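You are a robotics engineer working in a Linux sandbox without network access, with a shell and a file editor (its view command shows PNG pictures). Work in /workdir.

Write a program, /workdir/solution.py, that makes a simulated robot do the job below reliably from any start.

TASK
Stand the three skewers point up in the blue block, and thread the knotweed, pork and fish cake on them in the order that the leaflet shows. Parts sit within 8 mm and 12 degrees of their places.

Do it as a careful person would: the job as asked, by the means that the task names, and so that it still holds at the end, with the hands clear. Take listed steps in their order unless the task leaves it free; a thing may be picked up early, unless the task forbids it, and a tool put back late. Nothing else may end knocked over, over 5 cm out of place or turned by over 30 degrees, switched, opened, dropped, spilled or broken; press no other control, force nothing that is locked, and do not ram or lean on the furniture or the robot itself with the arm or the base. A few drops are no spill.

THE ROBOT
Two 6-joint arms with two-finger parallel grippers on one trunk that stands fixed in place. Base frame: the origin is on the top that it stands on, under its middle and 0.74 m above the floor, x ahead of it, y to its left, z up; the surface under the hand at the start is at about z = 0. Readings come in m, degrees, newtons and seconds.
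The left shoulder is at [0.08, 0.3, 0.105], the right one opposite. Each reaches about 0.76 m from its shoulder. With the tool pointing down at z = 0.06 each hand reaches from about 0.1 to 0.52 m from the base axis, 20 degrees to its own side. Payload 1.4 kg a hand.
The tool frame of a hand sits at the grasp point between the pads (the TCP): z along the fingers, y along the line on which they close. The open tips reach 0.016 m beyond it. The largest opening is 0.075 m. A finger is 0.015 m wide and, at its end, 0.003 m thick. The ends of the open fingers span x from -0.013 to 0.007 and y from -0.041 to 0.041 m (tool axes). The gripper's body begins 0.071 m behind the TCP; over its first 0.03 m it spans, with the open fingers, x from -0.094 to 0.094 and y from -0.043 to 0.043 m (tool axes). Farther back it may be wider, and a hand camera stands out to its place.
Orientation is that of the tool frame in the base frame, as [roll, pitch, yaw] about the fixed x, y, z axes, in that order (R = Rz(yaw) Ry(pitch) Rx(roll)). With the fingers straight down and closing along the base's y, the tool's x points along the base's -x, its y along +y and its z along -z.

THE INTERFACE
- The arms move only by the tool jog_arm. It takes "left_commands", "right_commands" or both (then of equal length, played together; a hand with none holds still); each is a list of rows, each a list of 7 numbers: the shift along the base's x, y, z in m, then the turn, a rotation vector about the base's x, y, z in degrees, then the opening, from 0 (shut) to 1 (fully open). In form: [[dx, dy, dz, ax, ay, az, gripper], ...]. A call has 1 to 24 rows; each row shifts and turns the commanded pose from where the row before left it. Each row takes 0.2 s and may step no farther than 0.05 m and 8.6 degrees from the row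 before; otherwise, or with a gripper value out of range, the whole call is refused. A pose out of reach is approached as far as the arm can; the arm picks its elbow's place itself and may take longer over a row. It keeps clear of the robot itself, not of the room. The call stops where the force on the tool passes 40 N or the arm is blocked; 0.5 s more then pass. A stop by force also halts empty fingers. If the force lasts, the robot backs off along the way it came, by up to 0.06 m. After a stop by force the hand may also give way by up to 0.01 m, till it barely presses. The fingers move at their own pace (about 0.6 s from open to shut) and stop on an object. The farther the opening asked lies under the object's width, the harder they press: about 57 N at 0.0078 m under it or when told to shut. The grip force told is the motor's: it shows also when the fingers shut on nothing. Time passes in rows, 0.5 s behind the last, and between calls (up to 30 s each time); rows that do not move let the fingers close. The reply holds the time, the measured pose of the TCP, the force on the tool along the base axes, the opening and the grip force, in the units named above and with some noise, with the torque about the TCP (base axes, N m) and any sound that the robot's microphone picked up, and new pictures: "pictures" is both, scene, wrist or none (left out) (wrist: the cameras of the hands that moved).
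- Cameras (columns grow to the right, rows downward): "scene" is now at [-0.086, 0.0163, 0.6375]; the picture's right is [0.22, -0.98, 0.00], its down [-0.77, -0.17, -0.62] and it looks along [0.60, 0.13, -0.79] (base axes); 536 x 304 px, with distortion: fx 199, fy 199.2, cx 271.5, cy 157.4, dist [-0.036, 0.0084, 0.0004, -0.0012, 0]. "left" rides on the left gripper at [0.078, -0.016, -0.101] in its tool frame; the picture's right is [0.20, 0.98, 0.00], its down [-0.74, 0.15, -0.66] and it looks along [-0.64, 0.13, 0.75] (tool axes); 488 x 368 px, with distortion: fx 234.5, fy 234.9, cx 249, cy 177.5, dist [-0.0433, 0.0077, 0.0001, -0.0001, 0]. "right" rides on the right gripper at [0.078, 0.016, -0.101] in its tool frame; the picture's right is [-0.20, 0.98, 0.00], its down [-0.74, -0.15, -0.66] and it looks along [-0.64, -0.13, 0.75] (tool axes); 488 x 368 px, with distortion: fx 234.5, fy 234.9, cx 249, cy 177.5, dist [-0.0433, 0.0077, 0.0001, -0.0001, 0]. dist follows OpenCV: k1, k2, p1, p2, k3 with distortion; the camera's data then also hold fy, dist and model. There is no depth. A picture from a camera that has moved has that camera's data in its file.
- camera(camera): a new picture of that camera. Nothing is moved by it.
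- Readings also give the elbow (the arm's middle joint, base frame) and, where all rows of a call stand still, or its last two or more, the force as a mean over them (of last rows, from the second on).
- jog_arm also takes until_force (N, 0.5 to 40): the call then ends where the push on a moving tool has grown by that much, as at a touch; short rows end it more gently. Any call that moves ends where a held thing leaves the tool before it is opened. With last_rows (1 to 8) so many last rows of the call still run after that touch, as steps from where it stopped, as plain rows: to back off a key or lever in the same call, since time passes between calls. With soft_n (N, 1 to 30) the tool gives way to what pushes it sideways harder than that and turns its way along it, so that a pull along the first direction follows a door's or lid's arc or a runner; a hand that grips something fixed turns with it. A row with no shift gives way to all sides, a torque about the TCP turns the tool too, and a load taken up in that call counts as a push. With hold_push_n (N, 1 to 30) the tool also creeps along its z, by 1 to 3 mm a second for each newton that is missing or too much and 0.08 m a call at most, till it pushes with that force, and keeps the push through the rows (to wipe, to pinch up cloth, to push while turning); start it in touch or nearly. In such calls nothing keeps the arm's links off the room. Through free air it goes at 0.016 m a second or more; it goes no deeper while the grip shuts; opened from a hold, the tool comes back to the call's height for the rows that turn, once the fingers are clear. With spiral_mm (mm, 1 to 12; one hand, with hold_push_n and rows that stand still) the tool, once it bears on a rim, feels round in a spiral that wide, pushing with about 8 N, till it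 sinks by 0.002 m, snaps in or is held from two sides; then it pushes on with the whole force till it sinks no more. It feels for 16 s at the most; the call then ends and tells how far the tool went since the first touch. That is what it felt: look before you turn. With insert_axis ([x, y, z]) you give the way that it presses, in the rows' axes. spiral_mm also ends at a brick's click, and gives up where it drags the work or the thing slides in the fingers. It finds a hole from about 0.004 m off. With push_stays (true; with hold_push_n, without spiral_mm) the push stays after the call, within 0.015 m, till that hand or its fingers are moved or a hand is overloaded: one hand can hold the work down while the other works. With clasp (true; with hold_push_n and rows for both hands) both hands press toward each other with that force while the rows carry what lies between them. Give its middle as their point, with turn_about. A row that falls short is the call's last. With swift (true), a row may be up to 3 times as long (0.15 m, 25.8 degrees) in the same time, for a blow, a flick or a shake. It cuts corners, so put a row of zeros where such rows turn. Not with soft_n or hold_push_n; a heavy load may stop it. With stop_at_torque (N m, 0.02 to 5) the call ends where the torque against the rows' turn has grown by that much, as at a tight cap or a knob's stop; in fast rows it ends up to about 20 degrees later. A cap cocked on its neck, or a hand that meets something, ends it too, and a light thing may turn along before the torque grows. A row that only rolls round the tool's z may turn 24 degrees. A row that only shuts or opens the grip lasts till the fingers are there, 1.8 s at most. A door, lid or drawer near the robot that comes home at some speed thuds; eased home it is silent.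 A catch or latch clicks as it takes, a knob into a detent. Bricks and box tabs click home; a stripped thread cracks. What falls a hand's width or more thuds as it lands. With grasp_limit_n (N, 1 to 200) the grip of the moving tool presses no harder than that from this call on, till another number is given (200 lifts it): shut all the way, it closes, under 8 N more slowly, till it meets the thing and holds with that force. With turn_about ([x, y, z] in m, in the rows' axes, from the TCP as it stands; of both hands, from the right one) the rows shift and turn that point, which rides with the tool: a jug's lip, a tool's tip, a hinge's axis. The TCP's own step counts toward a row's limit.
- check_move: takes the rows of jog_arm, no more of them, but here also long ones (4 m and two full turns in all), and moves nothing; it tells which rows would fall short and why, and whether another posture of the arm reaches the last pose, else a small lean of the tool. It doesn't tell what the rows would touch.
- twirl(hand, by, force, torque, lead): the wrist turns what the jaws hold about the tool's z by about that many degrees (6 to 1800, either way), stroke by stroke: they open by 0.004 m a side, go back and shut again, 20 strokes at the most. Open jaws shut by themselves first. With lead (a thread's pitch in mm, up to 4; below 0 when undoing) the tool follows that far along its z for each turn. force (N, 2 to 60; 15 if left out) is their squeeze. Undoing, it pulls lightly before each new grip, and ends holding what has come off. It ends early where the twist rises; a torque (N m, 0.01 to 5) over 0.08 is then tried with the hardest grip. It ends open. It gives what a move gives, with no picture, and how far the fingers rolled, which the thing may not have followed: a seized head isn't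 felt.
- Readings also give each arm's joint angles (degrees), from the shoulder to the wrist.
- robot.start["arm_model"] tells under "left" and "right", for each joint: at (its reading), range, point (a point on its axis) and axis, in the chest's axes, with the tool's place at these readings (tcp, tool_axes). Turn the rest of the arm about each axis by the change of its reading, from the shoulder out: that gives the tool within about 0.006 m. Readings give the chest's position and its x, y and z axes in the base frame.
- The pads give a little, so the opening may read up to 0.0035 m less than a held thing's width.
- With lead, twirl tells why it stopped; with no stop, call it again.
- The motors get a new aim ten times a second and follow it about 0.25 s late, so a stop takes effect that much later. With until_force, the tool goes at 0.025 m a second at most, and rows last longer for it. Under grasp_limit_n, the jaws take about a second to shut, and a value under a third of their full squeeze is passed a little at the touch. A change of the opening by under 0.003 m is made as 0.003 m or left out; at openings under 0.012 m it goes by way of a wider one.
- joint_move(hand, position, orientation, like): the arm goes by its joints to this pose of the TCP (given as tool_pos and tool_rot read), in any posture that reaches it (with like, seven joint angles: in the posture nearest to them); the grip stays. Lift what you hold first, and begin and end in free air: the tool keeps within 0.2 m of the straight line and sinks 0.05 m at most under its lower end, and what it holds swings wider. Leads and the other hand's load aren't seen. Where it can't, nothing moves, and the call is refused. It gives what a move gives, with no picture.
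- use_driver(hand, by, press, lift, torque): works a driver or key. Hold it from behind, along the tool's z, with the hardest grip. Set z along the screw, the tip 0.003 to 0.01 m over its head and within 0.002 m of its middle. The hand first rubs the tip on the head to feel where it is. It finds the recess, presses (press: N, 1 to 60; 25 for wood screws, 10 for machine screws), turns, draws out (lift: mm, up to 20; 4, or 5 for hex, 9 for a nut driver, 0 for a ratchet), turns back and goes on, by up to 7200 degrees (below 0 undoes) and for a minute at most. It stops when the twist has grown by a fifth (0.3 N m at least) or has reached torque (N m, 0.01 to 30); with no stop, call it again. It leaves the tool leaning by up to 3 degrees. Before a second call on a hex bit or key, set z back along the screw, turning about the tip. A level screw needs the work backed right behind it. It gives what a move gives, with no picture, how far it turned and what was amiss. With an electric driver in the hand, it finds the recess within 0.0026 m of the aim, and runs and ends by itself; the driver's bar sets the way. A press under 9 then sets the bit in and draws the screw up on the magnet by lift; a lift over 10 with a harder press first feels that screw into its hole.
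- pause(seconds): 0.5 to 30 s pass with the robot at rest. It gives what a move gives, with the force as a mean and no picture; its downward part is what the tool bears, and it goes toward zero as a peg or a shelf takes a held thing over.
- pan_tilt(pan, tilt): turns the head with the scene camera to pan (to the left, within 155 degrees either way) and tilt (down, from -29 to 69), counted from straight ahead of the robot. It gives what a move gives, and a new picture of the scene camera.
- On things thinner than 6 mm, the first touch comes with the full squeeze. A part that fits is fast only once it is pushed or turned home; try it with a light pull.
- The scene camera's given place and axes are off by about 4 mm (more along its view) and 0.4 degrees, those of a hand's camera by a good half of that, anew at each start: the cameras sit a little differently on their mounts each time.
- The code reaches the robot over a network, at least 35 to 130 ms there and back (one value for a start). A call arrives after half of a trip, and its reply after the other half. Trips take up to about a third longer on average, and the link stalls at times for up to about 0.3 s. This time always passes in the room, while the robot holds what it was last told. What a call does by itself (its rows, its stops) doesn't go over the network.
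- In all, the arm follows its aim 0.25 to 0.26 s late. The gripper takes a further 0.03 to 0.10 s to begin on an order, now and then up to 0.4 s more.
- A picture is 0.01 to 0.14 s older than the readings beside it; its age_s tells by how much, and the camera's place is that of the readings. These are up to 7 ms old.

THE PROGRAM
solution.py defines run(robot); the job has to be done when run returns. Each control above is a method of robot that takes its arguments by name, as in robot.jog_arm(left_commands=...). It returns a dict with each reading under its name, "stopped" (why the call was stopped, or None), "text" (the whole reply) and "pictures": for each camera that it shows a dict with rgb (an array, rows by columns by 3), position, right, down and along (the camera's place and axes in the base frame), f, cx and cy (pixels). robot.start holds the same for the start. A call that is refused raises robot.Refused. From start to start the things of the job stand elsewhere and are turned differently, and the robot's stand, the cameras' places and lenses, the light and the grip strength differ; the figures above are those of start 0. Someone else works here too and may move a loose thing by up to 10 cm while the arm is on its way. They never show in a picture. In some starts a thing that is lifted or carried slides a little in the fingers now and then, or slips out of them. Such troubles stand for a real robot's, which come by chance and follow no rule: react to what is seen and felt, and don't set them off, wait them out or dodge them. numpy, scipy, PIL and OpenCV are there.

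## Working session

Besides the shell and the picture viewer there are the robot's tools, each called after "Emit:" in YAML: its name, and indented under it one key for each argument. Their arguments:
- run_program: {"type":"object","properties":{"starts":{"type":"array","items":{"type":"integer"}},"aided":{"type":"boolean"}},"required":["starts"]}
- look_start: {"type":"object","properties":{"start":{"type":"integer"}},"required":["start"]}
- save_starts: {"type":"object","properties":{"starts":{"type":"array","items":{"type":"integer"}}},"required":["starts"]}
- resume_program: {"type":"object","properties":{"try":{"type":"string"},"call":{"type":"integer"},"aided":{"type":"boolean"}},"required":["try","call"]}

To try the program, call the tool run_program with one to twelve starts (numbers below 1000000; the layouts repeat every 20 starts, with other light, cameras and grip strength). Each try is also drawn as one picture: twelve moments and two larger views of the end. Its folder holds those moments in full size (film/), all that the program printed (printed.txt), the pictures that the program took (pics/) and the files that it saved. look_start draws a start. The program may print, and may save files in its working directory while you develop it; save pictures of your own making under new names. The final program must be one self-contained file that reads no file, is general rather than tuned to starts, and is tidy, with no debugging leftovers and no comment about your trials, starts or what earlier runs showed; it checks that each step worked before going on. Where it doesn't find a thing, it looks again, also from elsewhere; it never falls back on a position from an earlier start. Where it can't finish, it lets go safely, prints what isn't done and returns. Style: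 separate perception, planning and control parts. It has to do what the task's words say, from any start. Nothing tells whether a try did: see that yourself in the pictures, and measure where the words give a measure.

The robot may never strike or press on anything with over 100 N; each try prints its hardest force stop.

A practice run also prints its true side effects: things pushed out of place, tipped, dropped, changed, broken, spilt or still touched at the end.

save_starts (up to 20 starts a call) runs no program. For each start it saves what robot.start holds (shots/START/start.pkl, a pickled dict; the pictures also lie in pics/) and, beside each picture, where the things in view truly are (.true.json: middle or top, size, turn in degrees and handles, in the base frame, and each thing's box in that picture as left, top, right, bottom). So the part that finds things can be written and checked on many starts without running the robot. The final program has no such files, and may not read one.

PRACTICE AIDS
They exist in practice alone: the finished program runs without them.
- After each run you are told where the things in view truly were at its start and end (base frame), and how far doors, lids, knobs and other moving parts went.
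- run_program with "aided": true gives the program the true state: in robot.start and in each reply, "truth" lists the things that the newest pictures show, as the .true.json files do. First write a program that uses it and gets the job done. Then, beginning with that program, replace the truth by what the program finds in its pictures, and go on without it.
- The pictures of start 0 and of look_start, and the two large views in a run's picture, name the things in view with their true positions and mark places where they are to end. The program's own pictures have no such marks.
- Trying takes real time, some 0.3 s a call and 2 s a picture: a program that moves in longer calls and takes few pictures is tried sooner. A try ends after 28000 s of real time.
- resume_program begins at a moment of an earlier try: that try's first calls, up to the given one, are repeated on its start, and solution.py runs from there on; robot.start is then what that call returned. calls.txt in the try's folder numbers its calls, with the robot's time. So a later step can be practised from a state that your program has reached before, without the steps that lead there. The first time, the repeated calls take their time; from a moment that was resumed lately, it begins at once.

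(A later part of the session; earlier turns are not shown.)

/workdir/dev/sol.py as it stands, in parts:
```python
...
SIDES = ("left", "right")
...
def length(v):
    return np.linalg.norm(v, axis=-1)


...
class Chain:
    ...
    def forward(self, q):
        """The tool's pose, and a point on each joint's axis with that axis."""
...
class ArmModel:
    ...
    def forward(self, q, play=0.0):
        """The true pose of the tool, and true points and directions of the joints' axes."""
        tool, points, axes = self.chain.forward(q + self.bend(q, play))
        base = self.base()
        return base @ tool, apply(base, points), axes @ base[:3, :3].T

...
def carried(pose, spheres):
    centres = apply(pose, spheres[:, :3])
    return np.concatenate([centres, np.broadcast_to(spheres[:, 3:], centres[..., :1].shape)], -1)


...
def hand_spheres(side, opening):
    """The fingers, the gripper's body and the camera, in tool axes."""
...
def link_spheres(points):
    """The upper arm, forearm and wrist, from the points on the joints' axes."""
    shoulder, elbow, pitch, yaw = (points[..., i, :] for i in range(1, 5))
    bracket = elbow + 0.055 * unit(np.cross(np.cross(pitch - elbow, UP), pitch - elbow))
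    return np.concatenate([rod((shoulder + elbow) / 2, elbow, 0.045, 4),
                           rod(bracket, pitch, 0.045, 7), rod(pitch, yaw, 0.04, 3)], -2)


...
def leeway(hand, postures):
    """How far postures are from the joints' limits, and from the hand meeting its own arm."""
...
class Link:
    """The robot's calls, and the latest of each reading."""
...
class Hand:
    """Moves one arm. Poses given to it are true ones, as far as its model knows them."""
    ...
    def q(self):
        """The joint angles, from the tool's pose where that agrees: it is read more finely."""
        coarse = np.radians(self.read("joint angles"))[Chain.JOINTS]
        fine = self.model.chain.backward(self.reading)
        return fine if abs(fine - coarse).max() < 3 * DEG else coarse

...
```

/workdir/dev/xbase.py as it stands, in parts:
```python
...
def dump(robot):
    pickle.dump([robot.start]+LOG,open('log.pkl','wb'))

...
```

```bash
cd /workdir; export OPENBLAS_NUM_THREADS=1; python3 - <<'E'
import pickle,glob,collections,re,sys
sys.path.insert(0,'dev')
from sol import *
np.set_printoptions(precision=0,suppress=True,linewidth=200)
for d in sorted(glob.glob('runs/01[245]_*')):
    st,log=pickle.load(open(d+'/log.pkl','rb'))
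    class R: start=st
    link=Link(R);H={s:Hand(link,s) for s in SIDES}
    for i,(n,a,r) in enumerate(log):
        link.readings.update(r)
        if n!='jog_arm': continue
        for l in r['text'].split('\n'):
            if 'out of reach' in l or 'blocked' in l:
                s='left' if 'left_commands' in a else 'right';h=H[s]
                T,pts,_=h.model.forward(h.q[None]);sp=hand_spheres(s,.075);S=np.vstack([carried(T,sp)[0],link_spheres(pts)[0]])
                dd=length(S[:,:2])-S[:,3];k=dd.argmin()
                print(d[5:],i+1,s,l[:130],'| tool',T[0,:3,3]*1000,'near',k-len(sp),S[k]*1000,'gap %.0f'%(dd[k]*1000),'lee %.3f'%leeway(h,h.q[None])[0])
E
```

```text
012_start0 204 right right hand out of reach, approached as far as the arm can: row 8 (row 8: the arm would meet the robot's body; short by 0.024 m and | tool [ 189. -237.   99.] near 13 [  99. -172.  241.   40.] gap 158 lee -0.005
012_start1 9 left left hand out of reach, approached as far as the arm can: row 23 (row 23: the arm would meet the robot's body; short by 0.008 m an | tool [250. 243. 160.] near 4 [-84. 232. 360.  45.] gap 202 lee -0.004
012_start1 10 left left hand out of reach, approached as far as the arm can: row 1 (row 1: the arm would meet the robot's body; short by 0.014 m and  | tool [249. 243. 158.] near 4 [-84. 232. 359.  45.] gap 202 lee -0.006
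012_start1 298 left left hand out of reach, approached as far as the arm can: row 24 (row 24: the arm would meet the other arm; short by 0.004 m and 0 | tool [334. -12. 101.] near 7 [172. 118. 367.  45.] gap 164 lee 0.153
012_start1 299 left left hand out of reach, approached as far as the arm can: row 1 (row 1: the arm would meet the other arm; short by 0.004 m and 0.0 | tool [334. -12. 101.] near 7 [173. 118. 367.  45.] gap 164 lee 0.153
012_start1 359 left left hand out of reach, approached as far as the arm can: row 11 (row 11: the arm would meet the other arm; short by 0.004 m and 0 | tool [356. 118. 212.] near 9 [193. 138. 403.  45.] gap 192 lee 0.106
012_start1 360 left left hand out of reach, approached as far as the arm can: row 1 (row 1: the arm would meet the other arm; short by 0.01 m and 0.0  | tool [356. 118. 212.] near 9 [193. 138. 403.  45.] gap 192 lee 0.106
012_start1 361 left left hand out of reach, approached as far as the arm can: row 1 (row 1: the arm would meet the other arm; short by 0.01 m and 0.0  | tool [356. 118. 212.] near 9 [193. 138. 403.  45.] gap 192 lee 0.106
012_start1 362 left left hand out of reach, approached as far as the arm can: row 1 (row 1: the arm would meet the other arm; short by 0.009 m and 0.0 | tool [356. 118. 212.] near 9 [193. 138. 403.  45.] gap 192 lee 0.106
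012_start1 363 left left hand out of reach, approached as far as the arm can: row 1 (row 1: the arm would meet the other arm; short by 0.01 m and 0.0  | tool [356. 118. 212.] near 9 [193. 138. 403.  45.] gap 192 lee 0.106
012_start1 366 left left hand out of reach, approached as far as the arm can: row 1 (row 1: the arm would meet the other arm; short by 0.01 m and 2.0  | tool [356. 118. 212.] near 9 [193. 138. 403.  45.] gap 192 lee 0.106
012_start1 367 left left hand out of reach, approached as far as the arm can: row 1 (row 1: the arm would meet the other arm; short by 0.009 m and 2.0 | tool [356. 118. 212.] near 9 [193. 138. 403.  45.] gap 192 lee 0.106
012_start1 368 left left hand out of reach, approached as far as the arm can: row 1 (row 1: the arm would meet the other arm; short by 0.01 m and 2.0  | tool [356. 118. 212.] near 9 [193. 138. 403.  45.] gap 192 lee 0.106
012_start1 369 left left hand out of reach, approached as far as the arm can: row 1 (row 1: the arm would meet the other arm; short by 0.009 m and 2.0 | tool [356. 118. 212.] near 9 [193. 138. 403.  45.] gap 192 lee 0.106
012_start1 372 left left hand out of reach, approached as far as the arm can: row 1 (row 1: the arm would meet the other arm; short by 0.01 m and 2.0  | tool [356. 118. 212.] near 9 [193. 138. 403.  45.] gap 192 lee 0.106
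012_start1 373 left left hand out of reach, approached as far as the arm can: row 1 (row 1: the arm would meet the other arm; short by 0.009 m and 2.0 | tool [356. 118. 212.] near 9 [193. 138. 403.  45.] gap 192 lee 0.106
012_start1 374 left left hand out of reach, approached as far as the arm can: row 1 (row 1: the arm would meet the other arm; short by 0.01 m and 2.0  | tool [356. 118. 212.] near 9 [193. 138. 403.  45.] gap 192 lee 0.106
012_start1 375 left left hand out of reach, approached as far as the arm can: row 1 (row 1: the arm would meet the other arm; short by 0.009 m and 2.0 | tool [356. 118. 212.] near 9 [193. 138. 403.  45.] gap 192 lee 0.106
012_start1 378 left left hand out of reach, approached as far as the arm can: row 1 (row 1: the arm would meet the other arm; short by 0.009 m and 2.0 | tool [356. 118. 212.] near 9 [193. 138. 403.  45.] gap 192 lee 0.106
012_start1 379 left left hand out of reach, approached as far as the arm can: row 1 (row 1: the arm would meet the other arm; short by 0.01 m and 2.0  | tool [356. 118. 212.] near 9 [193. 138. 403.  45.] gap 192 lee 0.106
012_start1 380 left left hand out of reach, approached as far as the arm can: row 1 (row 1: the arm would meet the other arm; short by 0.01 m and 2.0  | tool [356. 118. 212.] near 9 [193. 138. 403.  45.] gap 192 lee 0.106
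012_start1 381 left left hand out of reach, approached as far as the arm can: row 1 (row 1: the arm would meet the other arm; short by 0.01 m and 2.0  | tool [356. 118. 212.] near 9 [193. 138. 403.  45.] gap 192 lee 0.106
012_start1 384 left left hand out of reach, approached as far as the arm can: row 1 (row 1: the arm would meet the other arm; short by 0.01 m and 2.0  | tool [356. 118. 212.] near 9 [193. 137. 403.  45.] gap 192 lee 0.105
012_start1 385 left left hand out of reach, approached as far as the arm can: row 1 (row 1: the arm would meet the other arm; short by 0.01 m and 2.0  | tool [356. 118. 212.] near 9 [193. 137. 403.  45.] gap 192 lee 0.105
012_start1 386 left left hand out of reach, approached as far as the arm can: row 1 (row 1: the arm would meet the other arm; short by 0.009 m and 2.0 | tool [356. 118. 212.] near 9 [193. 137. 403.  45.] gap 192 lee 0.105
012_start1 387 left left hand out of reach, approached as far as the arm can: row 1 (row 1: the arm would meet the other arm; short by 0.01 m and 2.0  | tool [356. 118. 212.] near 9 [193. 137. 403.  45.] gap 192 lee 0.105
012_start1 411 left left hand out of reach, approached as far as the arm can: row 19 (row 19: the arm would meet the other arm; short by 0.004 m and 0 | tool [358. 114. 117.] near 8 [187. 187. 361.  45.] gap 219 lee 0.179
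012_start4 34 right right hand out of reach, approached as far as the arm can: row 6 (row 6: the arm would meet the robot's body; short by 0.009 m and | tool [ 173. -165.  143.] near 13 [  17. -128.  223.   40.] gap 90 lee -0.007
012_start4 35 right right hand out of reach, approached as far as the arm can: row 3 (row 3: joint 4 at its end (1 is at the shoulder); short by 0.005 | tool [ 180. -173.  156.] near 13 [  27. -137.  238.   40.] gap 99 lee -0.009
012_start5 349 right right hand out of reach, approached as far as the arm can: row 12 (row 12: the arm would meet the other arm; short by 0.006 m and  | tool [328. -76. 207.] near -1 [ 206. -111.  260.   20.] gap 214 lee 0.066
012_start5 350 right right hand out of reach, approached as far as the arm can: row 2 (row 2: the arm would meet the other arm; short by 0.003 m and 2. | tool [328. -76. 207.] near -1 [ 206. -110.  260.   20.] gap 214 lee 0.066
012_start5 351 right right hand out of reach, approached as far as the arm can: row 2 (row 2: the arm would meet the other arm; short by 0.003 m and 2. | tool [328. -76. 207.] near -1 [ 206. -110.  260.   20.] gap 214 lee 0.066
012_start5 352 right right hand out of reach, approached as far as the arm can: row 1 (row 1: the arm would meet the other arm; short by 0.004 m and 2. | tool [328. -76. 207.] near -1 [ 206. -110.  260.   20.] gap 214 lee 0.066
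012_start5 353 right right hand out of reach, approached as far as the arm can: row 1 (row 1: the arm would meet the other arm; short by 0.004 m and 2. | tool [328. -76. 207.] near -1 [ 206. -110.  260.   20.] gap 214 lee 0.066
012_start7 5 left left hand out of reach, approached as far as the arm can: row 9 (row 9: the arm would meet the robot's body; short by 0.015 m and  | tool [231. 208. 129.] near 1 [-28. 296. 244.  45.] gap 252 lee -0.008
012_start7 244 right right hand out of reach, approached as far as the arm can: row 8 (row 8: the arm would meet the robot's body; short by 0.01 m and  | tool [ 218. -240.   81.] near -105 [ 185. -194.  149.   10.] gap 258 lee -0.006
012_start7 246 right right hand out of reach, approached as far as the arm can: row 1 (row 1: the arm would meet the robot's body; short by 0.003 m and | tool [ 220. -240.   80.] near 8 [ 107. -284.  342.   45.] gap 259 lee -0.007
012_start7 247 right right hand out of reach, approached as far as the arm can: row 1 (row 1: the arm would meet the robot's body; short by 0.005 m and | tool [ 220. -240.   80.] near 8 [ 107. -284.  342.   45.] gap 259 lee -0.007
012_start7 248 right right hand out of reach, approached as far as the arm can: row 1 (row 1: the arm would meet the robot's body; short by 0.005 m and | tool [ 220. -240.   80.] near 8 [ 107. -284.  342.   45.] gap 259 lee -0.007
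012_start7 249 right right hand out of reach, approached as far as the arm can: row 1 (row 1: the arm would meet the robot's body; short by 0.005 m and | tool [ 220. -240.   80.] near 8 [ 107. -284.  342.   45.] gap 259 lee -0.007
012_start7 250 right right hand out of reach, approached as far as the arm can: row 1 (row 1: the arm would meet the robot's body; short by 0.006 m and | tool [ 220. -240.   80.] near 8 [ 107. -284.  342.   45.] gap 259 lee -0.007
012_start7 251 right right hand out of reach, approached as far as the arm can: row 1 (row 1: the arm would meet the robot's body; short by 0.007 m and | tool [ 220. -240.   80.] near 8 [ 107. -284.  342.   45.] gap 259 lee -0.007
012_start7 252 right right hand out of reach, approached as far as the arm can: row 1 (row 1: the arm would meet the robot's body; short by 0.006 m and | tool [ 220. -240.   80.] near 8 [ 107. -284.  342.   45.] gap 259 lee -0.007
012_start9 5 left left hand out of reach, approached as far as the arm can: row 8 (row 8: the arm would meet the robot's body; short by 0.006 m and  | tool [199. 252. 132.] near 4 [-59. 261. 384.  45.] gap 223 lee -0.014
012_start9 12 left left hand out of reach, approached as far as the arm can: row 8 (row 8: the arm would meet the robot's body; short by 0.012 m and  | tool [197. 255. 129.] near 4 [-72. 265. 377.  45.] gap 230 lee -0.020
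012_start9 20 left left hand out of reach, approached as far as the arm can: row 8 (row 8: the arm would meet the robot's body; short by 0.012 m and  | tool [199. 253. 130.] near 3 [-67. 269. 322.  45.] gap 232 lee -0.021
014_start15 699 left left hand out of reach, approached as far as the arm can: row 12 (row 12: the arm would meet the robot's body; short by 0.004 m an | tool [135. 140. 136.] near -41 [ 69. 127. 234.  10.] gap 134 lee 0.025
014_start17 347 right right hand out of reach, approached as far as the arm can: row 6 (row 6: the arm would meet the robot's body; short by 0.01 m and  | tool [ 218. -165.   97.] near 13 [  65. -122.  174.   40.] gap 98 lee 0.058
014_start17 348 right right hand out of reach, approached as far as the arm can: row 1 (row 1: the arm would meet the robot's body; short by 0.019 m and | tool [ 218. -165.   97.] near 13 [  65. -122.  174.   40.] gap 98 lee 0.058
014_start17 349 right right hand out of reach, approached as far as the arm can: row 1 (row 1: the arm would meet the robot's body; short by 0.004 m and | tool [ 218. -166.   97.] near 13 [  65. -122.  174.   40.] gap 98 lee 0.058
014_start17 350 right right hand out of reach, approached as far as the arm can: row 1 (row 1: the arm would meet the robot's body; short by 0.006 m and | tool [ 218. -166.   97.] near 13 [  65. -122.  174.   40.] gap 98 lee 0.058
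014_start17 351 right right hand out of reach, approached as far as the arm can: row 1 (row 1: the arm would meet the robot's body; short by 0.006 m and | tool [ 218. -166.   97.] near 13 [  65. -122.  174.   40.] gap 98 lee 0.058
014_start17 352 right right hand out of reach, approached as far as the arm can: row 1 (row 1: the arm would meet the robot's body; short by 0.006 m and | tool [ 218. -166.   97.] near 13 [  65. -122.  174.   40.] gap 98 lee 0.058
```

View /workdir/runs/015_start13/film.png

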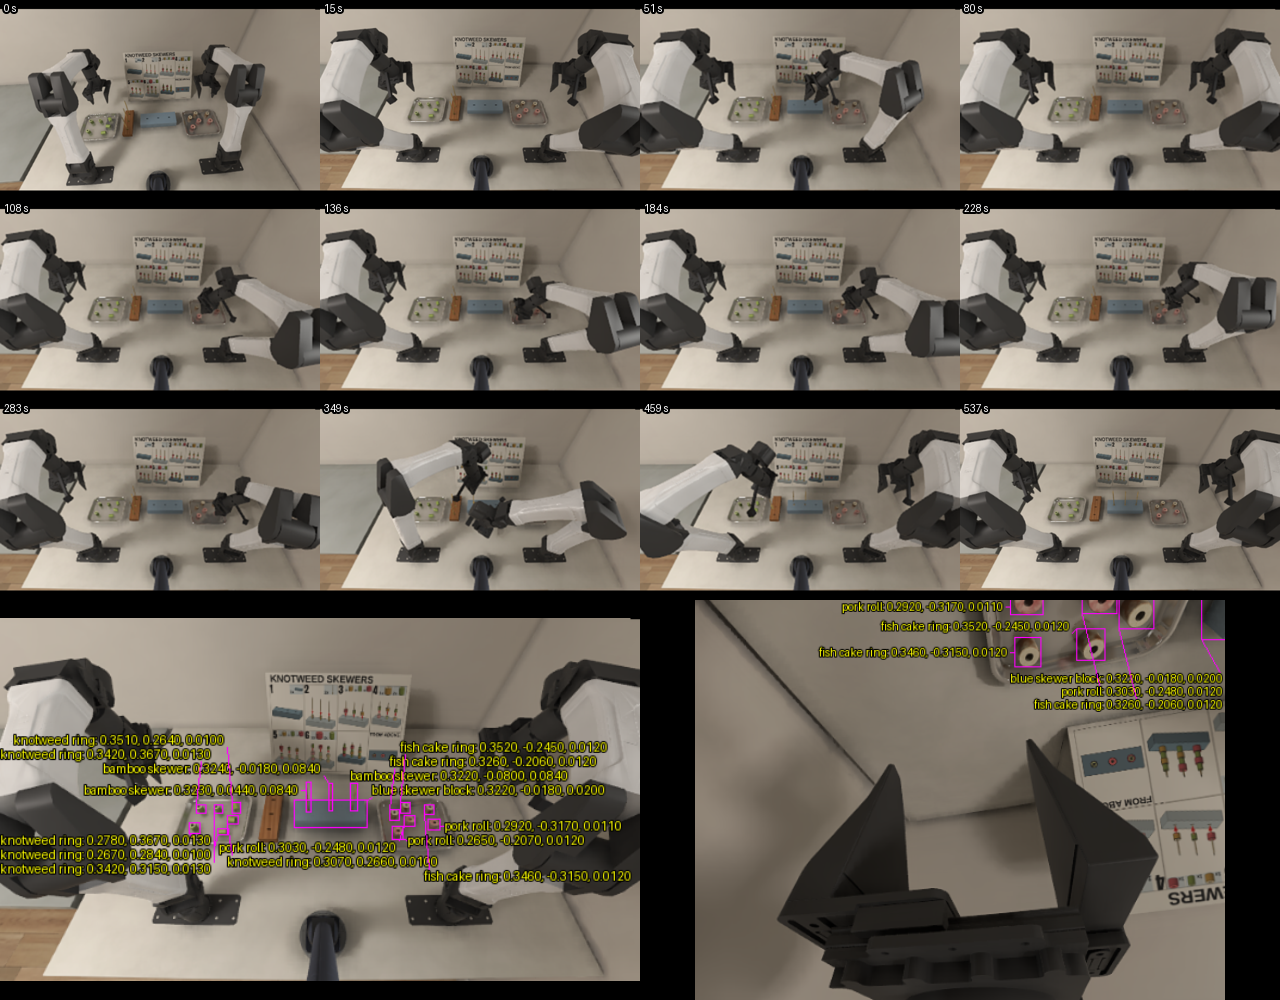

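```bash
cd /workdir; export OPENBLAS_NUM_THREADS=1; cat > tmp/g.py <<'E'
import pickle,glob,collections,re,sys
sys.path.insert(0,'dev')
from sol import *
np.set_printoptions(precision=0,suppress=True,linewidth=200)
A=[];B=[]
for d in sorted(glob.glob('runs/01[245]_*')):
    st,log=pickle.load(open(d+'/log.pkl','rb'))
    class R: start=st
    link=Link(R);H={s:Hand(link,s) for s in SIDES}
    for i,(n,a,r) in enumerate(log):
        link.readings.update(r)
        if n!='jog_arm': continue
        s='left' if 'left_commands' in a else 'right';h=H[s]
        bad="robot's body" in r['text']
        (B if bad else A).append((d[5:],i+1,s,h.q))
pickle.dump((A,B,{s:H[s].model for s in SIDES}),open('tmp/guard.pkl','wb'))
E
python3 tmp/g.py; python3 - <<'E'
import pickle,sys
sys.path.insert(0,'dev')
from sol import *
np.set_printoptions(precision=0,suppress=True,linewidth=200)
A,B,M=pickle.load(open('tmp/guard.pkl','rb'))
def feat(s,q):
    T,p,_=M[s].chain.forward(q)
    return np.r_[length(p[3]-p[1]),length(p[4]-p[1]),length(p[4,:2]),length(p[3,:2]),p[4]]*1000
for d,i,s,q in B[:12]+B[-8:-4]: print(d,i,s,np.degrees(q),feat(s,q))
F=np.array([feat(s,q) for d,i,s,q in A]);print(len(F))
for k in range(4):
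    for j in np.argsort(F[:,k])[:4]: print(k,A[j][:3],np.degrees(A[j][3]),F[j])
print(np.degrees(M['left'].chain.limits))
E
```

```text
012_start0 204 right [ 73. -45. 145.  71. 142.  66.] [ 213.  178.  198.  235.   99. -171.  242.]
012_start1 9 left [-25. -41. 138.  54.  30. -29.] [243. 236. 428. 373. 212. 372. 289.]
012_start1 10 left [-25. -41. 138.  54.  30. -29.] [241. 234. 428. 373. 212. 372. 287.]
012_start4 34 right [104. -25. 138.  81. 161.  73.] [ 242.  197.  130.  151.   17. -129.  224.]
012_start7 5 left [ -3. -38. 137.  54.  47. -23.] [246. 241. 390. 349. 238. 309. 287.]
012_start7 244 right [ 18. -32. 137.  56.  81. -25.] [ 245.  236.  340.  317.  242. -239.  266.]
012_start7 246 right [ 18. -32. 137.  56.  82. -24.] [ 245.  236.  342.  318.  244. -239.  265.]
012_start7 247 right [ 18. -32. 137.  56.  82. -24.] [ 245.  236.  342.  318.  244. -239.  265.]
012_start7 248 right [ 18. -32. 137.  56.  82. -24.] [ 245.  236.  342.  318.  244. -239.  265.]
012_start7 249 right [ 18. -32. 137.  56.  82. -24.] [ 245.  236.  341.  318.  244. -239.  265.]
012_start7 250 right [ 18. -32. 137.  56.  82. -24.] [ 245.  236.  341.  318.  244. -239.  265.]
012_start7 251 right [ 18. -32. 137.  56.  82. -24.] [ 245.  236.  341.  318.  244. -239.  265.]
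012_start9 20 left [-14. -35. 131.  74.  53. -37.] [270. 240. 409. 373. 226. 341. 291.]
014_start15 699 left [125. -58. 153.  63. 168.  70.] [180. 154. 209. 264.  -4. 209. 229.]
014_start17 347 right [ 89. -26. 152.  53. 139. -88.] [ 185.  174.  137.  174.   65. -121.  175.]
014_start17 348 right [ 89. -26. 152.  53. 139. -88.] [ 185.  174.  137.  174.   65. -121.  175.]
7548
0 ('012_start1', 612, 'left') [ 43. -18. 166. -55. 116.   5.] [124. 207. 262. 263. 201. 167. 217.]
0 ('012_start1', 609, 'left') [ 43. -19. 166. -55. 116.   5.] [124. 207. 262. 263. 201. 167. 217.]
0 ('014_start17', 16, 'left') [ -1. -73. 164.  37.  15.  71.] [135. 143. 340. 309. 157. 302. 226.]
0 ('014_start13', 1136, 'left') [ 74.  -6. 163. -69. 148.   1.] [138. 222. 149. 189. 118.  91. 208.]
1 ('014_start4', 27, 'right') [-45. -31. 155.  73.  17.  44.] [ 173.  132.  428.  412.  158. -398.  163.]
1 ('014_start17', 16, 'left') [ -1. -73. 164.  37.  15.  71.] [135. 143. 340. 309. 157. 302. 226.]
1 ('014_start10', 16, 'left') [-37. -13. 151.  74.  17.  22.] [189. 148. 442. 446. 191. 398. 138.]
1 ('014_start15', 702, 'left') [125. -57. 153.  63. 168.  70.] [180. 154. 209. 264.  -4. 209. 229.]
2 ('012_start6', 140, 'right') [106. -32. 126.  68. 140.  73.] [ 289.  269.  118.  178.    7. -118.  314.]
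2 ('012_start6', 139, 'right') [105. -32. 126.  69. 140.  75.] [ 289.  268.  119.  178.   11. -119.  314.]
2 ('012_start0', 16, 'left') [ 80. -29. 138.  29. 123. -25.] [240. 268. 128. 180.  99.  82. 281.]
2 ('012_start6', 177, 'right') [ 98. -34. 126.  73. 140.  78.] [ 286.  259.  130.  187.   35. -125.  312.]
3 ('014_start15', 287, 'right') [ 76.  -7. 130.  68. 139. -76.] [274. 252. 132. 139. 120. -56. 207.]
3 ('012_start6', 16, 'left') [ 75. -10. 114.  47. 126.  -9.] [331. 349. 135. 142. 135.  12. 317.]
3 ('015_start19', 65, 'right') [ 74.  -6. 120.  32. 126. -63.] [310. 345. 145. 142. 145.   3. 284.]
3 ('014_start19', 29, 'right') [ 74.  -6. 120.  31. 126. -63.] [308. 343. 145. 142. 145.   3. 281.]
[[-148.  173.]
 [ -88.  118.]
 [   2.  175.]
 [ -88.   88.]
 [   2.  178.]
 [-118.  118.]]
```

```bash
cd /workdir; for s in 13 15; do echo == $s; grep -A200 -m1 'PICK.*skewer' runs/015_start$s/notes.txt | cut -c1-190; done
```

```text
== 13
[214] PICK left skewer [366.3 152.9   6. ] tilt 15 az -41 rating 0.0305 open 0.026 m 1.00
[217]   stand m 0.74 tip [ 45.1  -0.2 155.8]
[225]   grasped 0.0025 51.9
[227]   holder m 0.59
[229]   holder m 0.61
[233]   watcher [235.3   3.1  66.3] tilt 32 az 152 dist 169 worker tilt 15 az -40 down to 118
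[235]   held skewer m 0.65 tool [ 24.8  -1.  105.5] ang -15.1 block [-61.3   2.3  69.6] lean [-0.6  0. ] spin -0.7 F [0.0, -0.5, 0.6] op 0.0025 51.8
[241]   held skewer m 0.61 tool [ 25.   -1.  104.7] ang -15.6 block [-61.5  -0.7  50.4] lean [ 0.6 -0.1] spin -0.1 F [-1.1, 0.1, 0.2] op 0.0025 51.7
[247]   held skewer m 0.61 tool [ 25.   -0.7 104.8] ang -15.7 block [-62.6   0.3  44.4] lean [ 0.2 -0.2] spin -0.1 F [0.6, -1.2, 0.0] op 0.0025 52.2
[250]   held skewer m 0.54 tool [ 25.4  -1.6 107.2] ang -15.2 block [-62.   -0.1  31.5] lean [-0.4 -0.2] spin -1.1 F [0.3, -0.3, 0.7] op 0.0025 51.6
[255]   stand m 0.74 tip [-61.5   4.6 158. ]
[255] PICK left skewer [314.8 153.    6. ] tilt 15 az -41 rating 0.0326 open 0.026 m 1.00
[258]   stand m 0.74 tip [ -5.6   0.7 155.9]
[265]   grasped 0.0025 52.4
[267]   holder m 0.57
[269]   holder m 0.55
[274]   watcher [ 271.7 -116.2   73.9] tilt 32 az -35 dist 189 worker tilt 15 az -40 down to 118
[276]   held skewer m 0.59 tool [ 25.3  -1.  103. ] ang -15.2 block [-2.9 -0.2 67.3] lean [0.6 0. ] spin 0.4 F [0.2, 1.6, -1.1] op 0.0025 52.0
[282]   held skewer m 0.58 tool [ 25.2  -0.1 104.1] ang -15.3 block [ 1.5 -0.1 50.6] lean [-0.2 -0.2] spin -0.5 F [4.3, -3.4, 3.1] op 0.0028 52.4
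[288]   held skewer m 0.56 tool [ 25.1  -1.2 104.8] ang -14.9 block [ 1.1 -1.3 43.5] lean [-0.6 -0.1] spin 1.2 F [-0.4, 1.2, -0.2] op 0.0028 51.8
[294]   held skewer m 0.55 tool [ 25.1  -1.4 105.4] ang -14.7 block [ 0.7  0.2 43.9] lean [-0.3 -0.1] spin -0.1 F [-0.6, 0.9, -0.4] op 0.0028 52.3
[297]   held skewer m 0.55 tool [ 24.8  -0.6 103.8] ang -14.8 block [-0.2  0.2 39.1] lean [ 0.2 -0.5] spin -0.6 F [0.8, -2.8, 4.2] op 0.0028 51.9
[297]   SPIRAL
[300]   held skewer m 0.51 tool [ 25.7  -1.3 105.1] ang -15.2 block [ 0.5 -0.2 14.6] lean [-0.2 -0.5] spin -0.6 F [0.0, 0.1, 1.7] op 0.0028 51.7
[305]   stand m 0.72 tip [  0.5   2.3 158.8]
[305] PICK left skewer [264.8 153.7   6. ] tilt 25 az -21 rating 0.0301 open 0.026 m 1.00
[308]   stand m 0.71 tip [-51.3  -0.1 156.3]
[316]   grasped 0.0028 52.3
[318]   holder m 0.76
[320]   holder m 0.81
[324]   watcher [ 308.8 -165.9   88.5] tilt 60 az -26 dist 193 worker tilt 25 az -20 down to 118
[326]   held skewer m 0.63 tool [42.4 -1.3 97.2] ang -25.4 block [66.1 -2.4 67.9] lean [ 0. -0.] spin -1.2 F [-0.4, 1.3, -0.8] op 0.0028 52.0
[332]   held skewer m 0.58 tool [41.4 -1.8 97.4] ang -24.7 block [61.2  1.9 47.9] lean [-0.  -0.8] spin -0.1 F [-3.0, 5.1, -4.0] op 0.0028 51.9
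[338]   held skewer m 0.58 tool [41.9 -0.8 98.4] ang -25.0 block [61.3 -0.1 41.5] lean [-0.1  0.5] spin -0.8 F [0.9, -1.3, 0.3] op 0.0028 51.9
[344]   held skewer m 0.59 tool [ 41.4  -0.2 101. ] ang -23.8 block [62.2  1.8 42.3] lean [-0.3 -1.2] spin 1.7 F [0.2, -0.5, 0.2] op 0.0028 52.0
[348]   held skewer m 0.60 tool [42.4 -1.  98.8] ang -24.6 block [61.9 -1.4 45.3] lean [0.7 1. ] spin -1.5 F [0.5, -0.4, -0.1] op 0.0028 51.9
[355]   held skewer m 0.56 tool [41.3 -0.1 98.7] ang -24.5 block [60.4  1.  40.6] lean [-0.6 -0.8] spin 0.5 F [0.3, -0.6, 5.2] op 0.0028 51.5
[359]   held skewer m 0.62 tool [41.9 -1.1 96.9] ang -25.2 block [62.8 -0.6 55. ] lean [-0.   0.7] spin 0.3 F [-1.0, 1.8, -1.6] op 0.0028 51.8
[365]   held skewer m 0.58 tool [41.6 -0.7 98. ] ang -24.9 block [60.9  1.5 46.5] lean [-0.1 -0.5] spin 1.1 F [1.0, -1.7, 1.0] op 0.0028 52.0
[371]   held skewer m 0.57 tool [42.  -1.3 97.5] ang -24.8 block [63.3 -1.5 44.6] lean [-0.4  0. ] spin 0.1 F [2.0, -2.3, 0.4] op 0.0028 52.0
[374]   held skewer m 0.56 tool [42.4 -1.2 97.9] ang -24.8 block [62.  -0.4 43.7] lean [ 0.1 -0. ] spin -0.1 F [0.0, -1.4, 0.5] op 0.0028 51.8
[377]   held skewer m 0.54 tool [43.2 -1.7 96.3] ang -26.1 block [62.1 -1.  32. ] lean [0.6 1.4] spin 0.6 F [-0.4, -0.9, 0.1] op 0.0028 52.1
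[382]   stand m 0.75 tip [ 62.2  -1.1 158.9]
[385] PRINT Done.
== 15
[213] PICK left skewer [303.7 271.5   6. ] tilt 15 az 8 rating 0.0312 open 0.026 m 1.00
[216]   stand m 0.76 tip [ 45.8   0.2 156.1]
[222]   grasped 0.0024 53.9
[224]   holder m 0.71
[226]   holder m 0.72
[230]   watcher [195.4   8.1 187.9] tilt 41 az 40 dist 297 worker tilt 15 az -89 down to 118
[232]   held skewer m 0.62 tool [ 23.7   0.7 104.6] ang -13.1 block [63.2  0.6 68.2] lean [0.3 1.9] spin -1.3 F [0.0, 0.6, -0.6] op 0.0028 53.9
[238]   held skewer m 0.59 tool [ 22.8   0.8 107.5] ang -12.4 block [62.2 -1.8 45.5] lean [-0.5  0.4] spin -0.6 F [-1.0, 0.0, 0.7] op 0.0028 53.6
[244]   held skewer m 0.61 tool [ 23.1   1.  104.9] ang -12.7 block [61.   1.3 45.7] lean [ 0.  -0.6] spin -0.4 F [0.7, 1.3, -0.8] op 0.0028 54.0
[250]   held skewer m 0.63 tool [ 23.6   1.3 103.5] ang -13.5 block [61.1  0.9 45.4] lean [ 0.4 -0.7] spin 0.0 F [1.8, -0.7, 2.0] op 0.0028 53.6
[254]   held skewer m 0.56 tool [ 23.1   1.2 107.1] ang -12.7 block [61.9 -1.5 40.6] lean [-0.1  0.9] spin -0.2 F [0.4, -0.6, 0.9] op 0.0028 53.8
[261]   held skewer m 0.61 tool [ 22.6   0.3 105.1] ang -12.3 block [61.4 -0.2 40.8] lean [-0.4  0.5] spin -0.0 F [0.3, 0.1, 4.2] op 0.0026 54.3
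[261]   SPIRAL
[262] STOP stopped in row 4 (left hand): it sank and bears again, or is held from two sides; the commanded pose is now the measured one
[264]   held skewer m 0.56 tool [ 22.8   0.4 105.4] ang -12.9 block [62.2 -1.2  9.4] lean [ 0.7 -0.5] spin 0.7 F [-0.7, -0.3, -0.1] op 0.0026 54.2
[269]   stand m 0.78 tip [ 61.7  -4.7 158.3]
[269] PICK left skewer [203.2 273.3   6. ] tilt 35 az 28 rating 0.0425 open 0.026 m 1.00
[273]   stand m 0.74 tip [-52.6   2.7 156.1]
[279]   grasped 0.0026 54.0
[281]   holder m 0.41
[283]   holder m 0.56
[286]   watcher [226.9  45.  113.3] tilt 69 az -18 dist 196 worker tilt 35 az -69 down to 116
[288]   held skewer m 0.65 tool [57.5  1.3 88.5] ang -33.6 block [ 0.7  0.7 68.9] lean [-0.7  0.8] spin -0.1 F [1.1, 0.5, 1.1] op 0.0026 53.6
[294]   held skewer m 0.64 tool [56.7  1.  87.5] ang -33.4 block [-0.9 -1.5 49.8] lean [0.6 0.7] spin -0.8 F [-1.0, 0.1, -3.5] op 0.0026 53.8
[300]   held skewer m 0.64 tool [57.   1.1 87.2] ang -33.6 block [-0.1  0.2 44. ] lean [-0.1 -0.2] spin 0.4 F [0.2, -0.7, 1.9] op 0.0026 54.2
[303]   held skewer m 0.53 tool [57.7  0.9 89.2] ang -33.5 block [-0.5  0.2 31.5] lean [0.2 0.1] spin 0.1 F [1.2, 0.0, -0.5] op 0.0026 53.6
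[308]   stand m 0.78 tip [ -0.5  -0.3 158.9]
[308] PICK left skewer [252.3 270.7   6. ] tilt 15 az -2 rating 0.0324 open 0.026 m 1.00
[311]   stand m 0.78 tip [ -5.8   0.1 155.8]
[317]   grasped 0.0026 53.7
[319]   holder m 0.86
[321]   holder m 0.83
[326]   watcher [250.5  81.5 213.2] tilt 84 az -158 dist 278 worker tilt 15 az -99 down to 119
[328]   held skewer m 0.64 tool [ 25.2   0.7 104.5] ang -14.5 block [-60.6  -1.   68.3] lean [-0.2  0.9] spin 0.4 F [-0.8, -0.1, 0.6] op 0.0026 53.6
[334]   held skewer m 0.64 tool [ 25.7   0.3 105.2] ang -14.7 block [-62.1  -0.9  48.2] lean [0.2 0.2] spin 0.5 F [-0.4, -0.5, 1.1] op 0.0026 54.3
[340]   held skewer m 0.61 tool [ 24.4   1.4 106.9] ang -13.6 block [-61.5  -1.3  41.9] lean [-0.8  1. ] spin 0.7 F [-0.6, 0.1, -0.5] op 0.0026 53.9
[346]   held skewer m 0.64 tool [ 25.7   0.8 105. ] ang -14.9 block [-63.2   2.4  44.9] lean [ 0.7 -1.4] spin 0.6 F [-0.1, -0.2, -1.3] op 0.0026 54.2
[352]   held skewer m 0.65 tool [ 25.6   1.1 105. ] ang -14.7 block [-62.1   1.   43. ] lean [-0.  -0.1] spin -1.2 F [0.0, 0.0, 0.1] op 0.0026 54.0
[359]   held skewer m 0.61 tool [ 25.6   0.9 106.3] ang -14.3 block [-60.2  -0.6  38.7] lean [-0.7  0.7] spin 0.1 F [-0.8, 0.0, 8.3] op 0.0026 53.7
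[363]   held skewer m 0.59 tool [ 25.1   1.5 107.3] ang -13.8 block [-62.3  -0.7  50.7] lean [-0.1  0.7] spin 1.3 F [-0.1, 0.8, -1.8] op 0.0026 54.1
[369]   held skewer m 0.63 tool [ 25.7   0.6 105.1] ang -14.8 block [-62.8   1.4  49.4] lean [ 0.7 -1.2] spin -0.2 F [0.4, 0.4, -0.8] op 0.0026 53.7
[375]   held skewer m 0.63 tool [ 24.8   0.8 108.1] ang -13.4 block [-61.5  -2.1  40.9] lean [-0.4  1.3] spin 0.5 F [-1.1, 0.8, -0.2] op 0.0026 53.7
[381]   held skewer m 0.65 tool [ 25.4   1.3 106.3] ang -14.3 block [-61.6   1.6  45.7] lean [-0. -1.] spin -1.4 F [0.0, -0.4, -0.7] op 0.0026 54.3
[387]   held skewer m 0.59 tool [ 25.4   0.8 105.5] ang -14.5 block [-63.    1.1  44.3] lean [ 0.9 -0.4] spin 0.1 F [-1.3, 0.4, -0.5] op 0.0026 54.5
[394]   held skewer m 0.52 tool [ 26.4   0.2 109. ] ang -14.7 block [-62.6  -0.8  31.5] lean [ 0.2 -0.3] spin 1.1 F [0.5, -1.3, 0.6] op 0.0026 54.4
[399]   stand m 0.74 tip [-61.5   0.5 158.5]
[403] PRINT Done.
```

```bash
cd /workdir; cat dev/src/20_world.py; cat dev/ed.py
```

```text
HEAP_KINDS = ("knotweed", "pork")
GOOD_MATCH, POOR_MATCH = 0.48, 0.3


@dataclass(eq=False)
class Thing:
    """A skewer or a ring, with its pose on what carries it: the table, a box or a hand.

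    In a hand, seat is its pose as the fingers took it, and source the tool's pose then.
    """
    kind: str
    on: str
    local: np.ndarray
    match: float = 1.0
    seat: np.ndarray = None
    source: np.ndarray = None

    def extent(self):
        """The two ends of its axis in its own frame, and a radius that holds it."""
        if self.kind == "skewer":
            return np.outer([0, SKEWER_LENGTH + 0.003], UP), 0.0035
        radius, height = RING_SIZE[self.kind]
        return np.outer([-height / 2, height / 2], UP), radius


@dataclass(eq=False)
class Stack:
    """A slot of the block: what the leaflet wants on it, and what is there.

    It is unsure while one more ring may have got on to it unseen.
    """
    wanted: list
    skewer: Thing = None
    rings: list = field(default_factory=list)
    unsure: bool = False

    def top(self):
        """How far up the skewer, from its foot, the next ring will rest."""
        return (BOX_SIZE["block"][2] - SLOT_FLOOR["block"]
                + sum(RING_SIZE[ring.kind][1] for ring in self.rings))


def in_slot(box, index):
    """The two poses on a box that a skewer can have in a slot."""
    quarter = np.pi / 2 * (box == "holder")
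    spots = on_table((index - 1) * SLOT_PITCH[box], 0, quarter + np.array([0, np.pi]))
    return shifted(spots, UP * SLOT_FLOOR[box])


def slot_of(skewer):
    return round(skewer.local[0, 3] / SLOT_PITCH[skewer.on]) + 1


def upright(skewer):
    """The pose on its box of a standing skewer, without its lean."""
    return max(in_slot(skewer.on, slot_of(skewer)), key=lambda pose: pose[:3, 0] @ skewer.local[:3, 0])


def seated(kind, local):
    """A thing's pose in the tool frame once the pads have squared it up between them."""
    axis, across = unit(local[:3, 2] * [1, 0, 1]), np.array([0.0, 1, 0])
    if kind != "skewer":
        return frame(np.c_[np.cross(across, axis), across, axis], local[:3, 3] * [1, 0, 1])
    pad = frame(origin=apply(local, UP * apply(inverse(local), PAD)))
    twist = np.r_[np.cross(local[:3, 2], axis), -pad[1, 3] * across]
    return nudged(pad, twist) @ inverse(pad) @ local


class World:
    """What is known of the table, kept up to date from pictures."""

    def __init__(self, hands):
        self.hands = hands
        self.survey = Survey({side: hand.model for side, hand in hands.items()})
        self.card, self.trays, self.things, self.stacks = None, {}, [], []

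    # The books

    def other(self, hand):
        return self.hands[SIDES[1 - SIDES.index(hand.side)]]

    def carrier(self, name):
        if name in SIDES:
            return self.hands[name].pose
        return self.survey.pose(name) if name in BOXES else np.eye(4)

    def pose(self, thing):
        return self.carrier(thing.on) @ thing.local

    def put(self, thing, on, pose):
        thing.on, thing.local = on, inverse(self.carrier(on)) @ pose

    def held(self, hand):
        return next((thing for thing in self.things if thing.on == hand.side), None)

    def loose(self, *kinds):
        return [t for t in self.things if t.kind in kinds and t.on in ("table", "holder")]

    def supply(self, kind):
        """The loose rings of a kind that are still needed, the surest first."""
        needed = sum(stack.wanted[len(stack.rings):].count(kind) for stack in self.stacks)
        return sorted(self.loose(kind), key=lambda ring: -ring.match)[:needed]

    def free_slots(self, box):
        taken = [slot_of(t) for t in self.things if t.kind == "skewer" and t.on == box]
        return [slot for slot in range(SKEWERS) if slot not in taken]

    def lacks_skewer(self):
        return sum(thing.kind == "skewer" for thing in self.things) < SKEWERS

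    def ground(self):
        """Points on which a loose ring could rest: the table and the tops of the boxes."""
        spots = np.stack(grid(np.arange(0, 0.55, 0.003), np.arange(-0.62, 0.62, 0.003), [FLOOR]), -1)
        for kind, (x, y, z) in BOX_SIZE.items():
            outside = (abs(apply(inverse(self.carrier(kind)), spots)[:, :2]) - [x / 2, y / 2]).max(1)
            spots[outside < 0, 2] = z
            spots = spots[(outside < -0.002) | (outside > 0.007)]
        for thing in self.things:
            if thing.on in BOXES:
                spots = spots[length(spots[:, :2] - self.pose(thing)[:2, 3]) > 0.013]
        return spots

    # What hides what

    def thing_spheres(self, without=()):
        """The leaflet, the boxes and the rings, as far as they hide what is behind them."""
        width, height = CARD_SIZE
        sheet = filled((-width / 2, -0.01, -0.03), (width / 2, height, 0), 0.016)
        found = [carried(self.card @ CARD_FACE, sheet)]
        for kind, (x, y, z) in BOX_SIZE.items():
            box = filled((-x / 2, -y / 2, 0), (x / 2, y / 2, z), 0.012)
            found.append(carried(self.carrier(kind), box))
        for thing in self.things:
            if thing.kind != "skewer" and thing.on not in without:
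                ends, radius = thing.extent()
                found.append(rod(*apply(self.pose(thing), ends / 4), radius, 2))
        return np.vstack(found)

    def placed_spheres(self):
        """All of each thing that is in a hand or on a box, so that it is not found once more."""
        found = [np.zeros((0, 4))]
        for thing in self.things:
            if thing.on != "table":
                ends, radius = thing.extent()
                count = int(length(ends[1] - ends[0]) / radius) + 2
                found.append(rod(*apply(self.pose(thing), 0.9 * ends), 1.1 * radius, count))
        return np.vstack(found)

    def robot_spheres(self, without=None):
        found = []
        for hand in self.hands.values():
            if hand is not without:
                tool, points, _ = hand.model.forward(hand.q, hand.play)
                found.append(carried(tool, hand_spheres(hand.side, round(hand.opening, 3))))
                found.append(link_spheres(points))
        return np.vstack(found)

    def spheres(self, without=None):
        return np.vstack([self.robot_spheres(without), self.thing_spheres()])

    # The large things

    def picture(self, camera, data):
        hand = self.hands.get(camera)
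        picture = Picture(camera, data, hand and (hand.q, hand.play, hand.reading))
        picture.pose = self.survey.predict(picture)[0]
        picture.hide_behind(self.robot_spheres())
        return picture

    def track(self, picture):
        """Takes a picture into the survey; gives the boxes that are not where they were."""
        astray = self.survey.add(picture, self.spheres)
        picture.hide_behind(self.spheres())
        return astray

    def find_box(self, picture, kind):
        """Looks all over the table for a box; tells whether it had moved."""
        place, match = find_on_table(picture, BOXES[kind], np.arange(0, np.pi, 10 * DEG))
        if match < 0.25:
            raise Setback(f"the {kind} is not in sight")
        known = place_of(self.carrier(kind))
        place[2] = known[2] + wrap(place[2] - known[2], np.pi)
        if length((place - known) * [1, 1, 0.1]) > 0.008:
            self.survey.loosen(kind, 0.5 * Survey.UNKNOWN_PLACE, place)
            return True
        self.survey.loosen(kind, 0.2 * Survey.UNKNOWN_PLACE)
        return False

    def find_card(self, picture):
        place, match = find_on_table(picture, BLUE_PRINT, DEG * np.arange(-32, 33, 4))
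        if match < 0.15:
            raise Setback("the leaflet is not in sight")
        if self.card is None or length(place[:2] - self.card[:2, 3]) > 0.015:
            self.card = on_table(*place)

    def read_card(self, picture):
        """Betters the leaflet's place from a near picture, and reads it."""
        picture.hide_behind(self.robot_spheres())
        place, match = refine_place([picture], BLUE_PRINT, place_of(self.card),
                                    [0.012, 0.012, 3 * DEG], (8, 6, 4, 3, 2, 1.5, 1.5))
        if match > 0.2:
            self.card = on_table(*place)
        return read_leaflet(picture, self.card)

    def holder_match(self, picture):
        """How well the holder fits a picture, standing about where it stood."""
        pose = self.carrier("holder")
        return max(match_of([picture], BOXES["holder"], pose),
                   fit([picture], BOXES["holder"], pose, pose, [0, 0, DEG, 0.0015, 0.0015, 0])[1])

    # The small things

    def note_rings(self, picture):
        """Brings the loose rings up to date with a picture."""
        picture.hide_behind(np.vstack([self.spheres(), self.placed_spheres()]))
        unseen = self.loose(*RING_SIZE)
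        for pose, match, kind in find_rings(picture, self.ground()):
            ring = next((r for r in unseen if length((r.local - pose)[:3, 3]) < 0.01), None)
            if match > GOOD_MATCH and ring is None:
                self.things.append(Thing(kind, "table", pose, match))
            elif match > GOOD_MATCH:
                unseen.remove(ring)
                alike = kind == ring.kind and is_standing(pose) == is_standing(ring.local)
                if alike or match > refine_ring(picture, ring.kind, ring.local)[1] + 0.08:
                    ring.kind, ring.local, ring.match = kind, pose, (match + ring.match) / 2
        for ring in unseen:
            if picture.is_near(ring.local[:3, 3]) and SOLIDS[ring.kind].share_seen(picture, ring.local) > 0.9:
                ring.match = min(ring.match, refine_ring(picture, ring.kind, ring.local)[1])
                if ring.match < POOR_MATCH:
                    self.things.remove(ring)

    def lying_skewer(self, picture):
        """A skewer that lies about in a picture, or None."""
        picture.hide_behind(np.vstack([self.spheres(), self.placed_spheres()]))
        pose, match = find_lying_skewer(picture)
        return Thing("skewer", "table", pose) if match > 0.4 else None

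    def note_lying(self, pictures, skewer):
        """Books a lying skewer, which may point either way, if the pictures show it."""
        middle = frame(origin=UP * SKEWER_LENGTH / 2)
        centre, solid = skewer.local @ middle, SOLIDS["skewer"]
        doubt = np.array([8 * DEG, 2 * DEG, 10 * DEG, 0.002, 0.008, 0.008])
        fits = []
        for spin in (0, np.pi):
            pose = centre @ frame(turn([0, spin, 0])) @ inverse(middle)
            pose = fit(pictures, solid, pose, centre, doubt, (6, 5, 4, 3, 3, 2, 2))[0]
            fits.append(fit(pictures, solid, pose, centre, 0.3 * doubt))
        skewer.local, match = max(fits, key=lambda entry: entry[1])
        if match > GOOD_MATCH:
            self.things.append(skewer)
        return match > GOOD_MATCH

    def note_standing(self, pictures, skewer):
        """Betters how a skewer leans in its slot; gives the match."""
        lean = twist_between(upright(skewer), skewer.local)
        start = self.carrier(skewer.on) @ nudged(upright(skewer), 0.7 * lean)
        low = next((stack.top() for stack in self.stacks if stack.skewer is skewer), 0.03)
        pose, match = fit(pictures, Skewer(low + 0.002), start, frame(origin=apply(start, 0.015 * UP)),
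                          [1.3 * DEG, 1.3 * DEG, 0, 0.0004, 0.0004, 0.0007])
        if match > POOR_MATCH:
            self.put(skewer, skewer.on, pose)
        return match

    def note_planted(self, pictures, box, local):
        """Books a skewer in a slot if the pictures show it there."""
        skewer = Thing("skewer", box, local)
        if self.note_standing(pictures, skewer) < GOOD_MATCH:
            return False
        self.things.append(skewer)
        if box == "block":
            self.stacks[slot_of(skewer)].skewer = skewer
        return True

    def note_held(self, pictures, hand):
        """Betters how a thing sits in the fingers, where it may have slid; gives the match.

        The first picture is that of the hand's own camera.
        """
        thing, tool = self.held(hand), pictures[0].pose @ inverse(hand.model.lens(hand.lens))
        if thing.kind == "skewer":
            solid, pivot, twirl = SOLIDS["skewer"], tool @ frame(origin=PAD), 2 * DEG
        else:
            solid, twirl = Ring(thing.kind, hand.opening + 0.0007), 0.7 * DEG
            pivot = tool @ frame(origin=thing.seat[:3, 3])
        doubt = np.array([0.7 * DEG, 2.2 * DEG, twirl, 0.0015, 0.0006, 0.0015])
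        pose, match = fit(pictures, solid, tool @ thing.seat, pivot, doubt)
        if match < 0.7:
            slid = fit(pictures, solid, pose, pivot, doubt * [2, 5, 2, 3, 1.5, 4], (5, 4, 3, 3, 2, 2))[0]
            slid, better = fit(pictures, solid, slid, pivot, doubt)
            if better > max(match + 0.08, 0.4):
                pose, match, thing.seat = slid, better, seated(thing.kind, inverse(tool) @ slid)
        thing.match = match
        if match > POOR_MATCH:
            self.put(thing, hand.side, pose)
        return match

    def note_threaded(self, pictures, stack, least):
        """Books the next ring of a stack if the pictures show it there with some least match."""
        kind = stack.wanted[len(stack.rings)]
        pose = self.pose(stack.skewer) @ frame(origin=UP * (stack.top() + RING_SIZE[kind][1] / 2))
        pose, match = fit(pictures, SOLIDS[kind], pose, pose, [DEG, DEG, 0, 0.0015, 0.0015, 0.0007],
                          (2, 1.5, 1, 1))
        if match > least:
            stack.rings.append(Thing(kind, "block", inverse(self.carrier("block")) @ pose))
            self.things.append(stack.rings[-1])
            stack.unsure = False
        return match > least
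import glob
def sub(old,new,cnt=1):
    hits=[f for f in sorted(glob.glob('/workdir/dev/src/*.py')) if old in open(f).read()]
    assert len(hits)==1 and (open(hits[0]).read().count(old)==cnt),(hits,old[:70])
    s=open(hits[0]).read();open(hits[0],'w').write(s.replace(old,new))
def fn(name,new,cls=None):
    """replace a function or method by name"""
    import ast
    for f in sorted(glob.glob('/workdir/dev/src/*.py')):
        s=open(f).read();t=ast.parse(s)
        body=t.body if cls is None else next((n.body for n in t.body if isinstance(n,ast.ClassDef) and n.name==cls),[])
        for n in body:
            if isinstance(n,(ast.FunctionDef,ast.ClassDef)) and n.name==name:
                L=s.split('\n');a=min([n.lineno]+[d.lineno for d in n.decorator_list])-1;b=n.end_lineno
                if not new:
                    while b<len(L)-1 and not L[b].strip(): b+=1
                L[a:b]=new.strip('\n').split('\n') if new else []
                open(f,'w').write('\n'.join(L));return
    raise KeyError(name)
```

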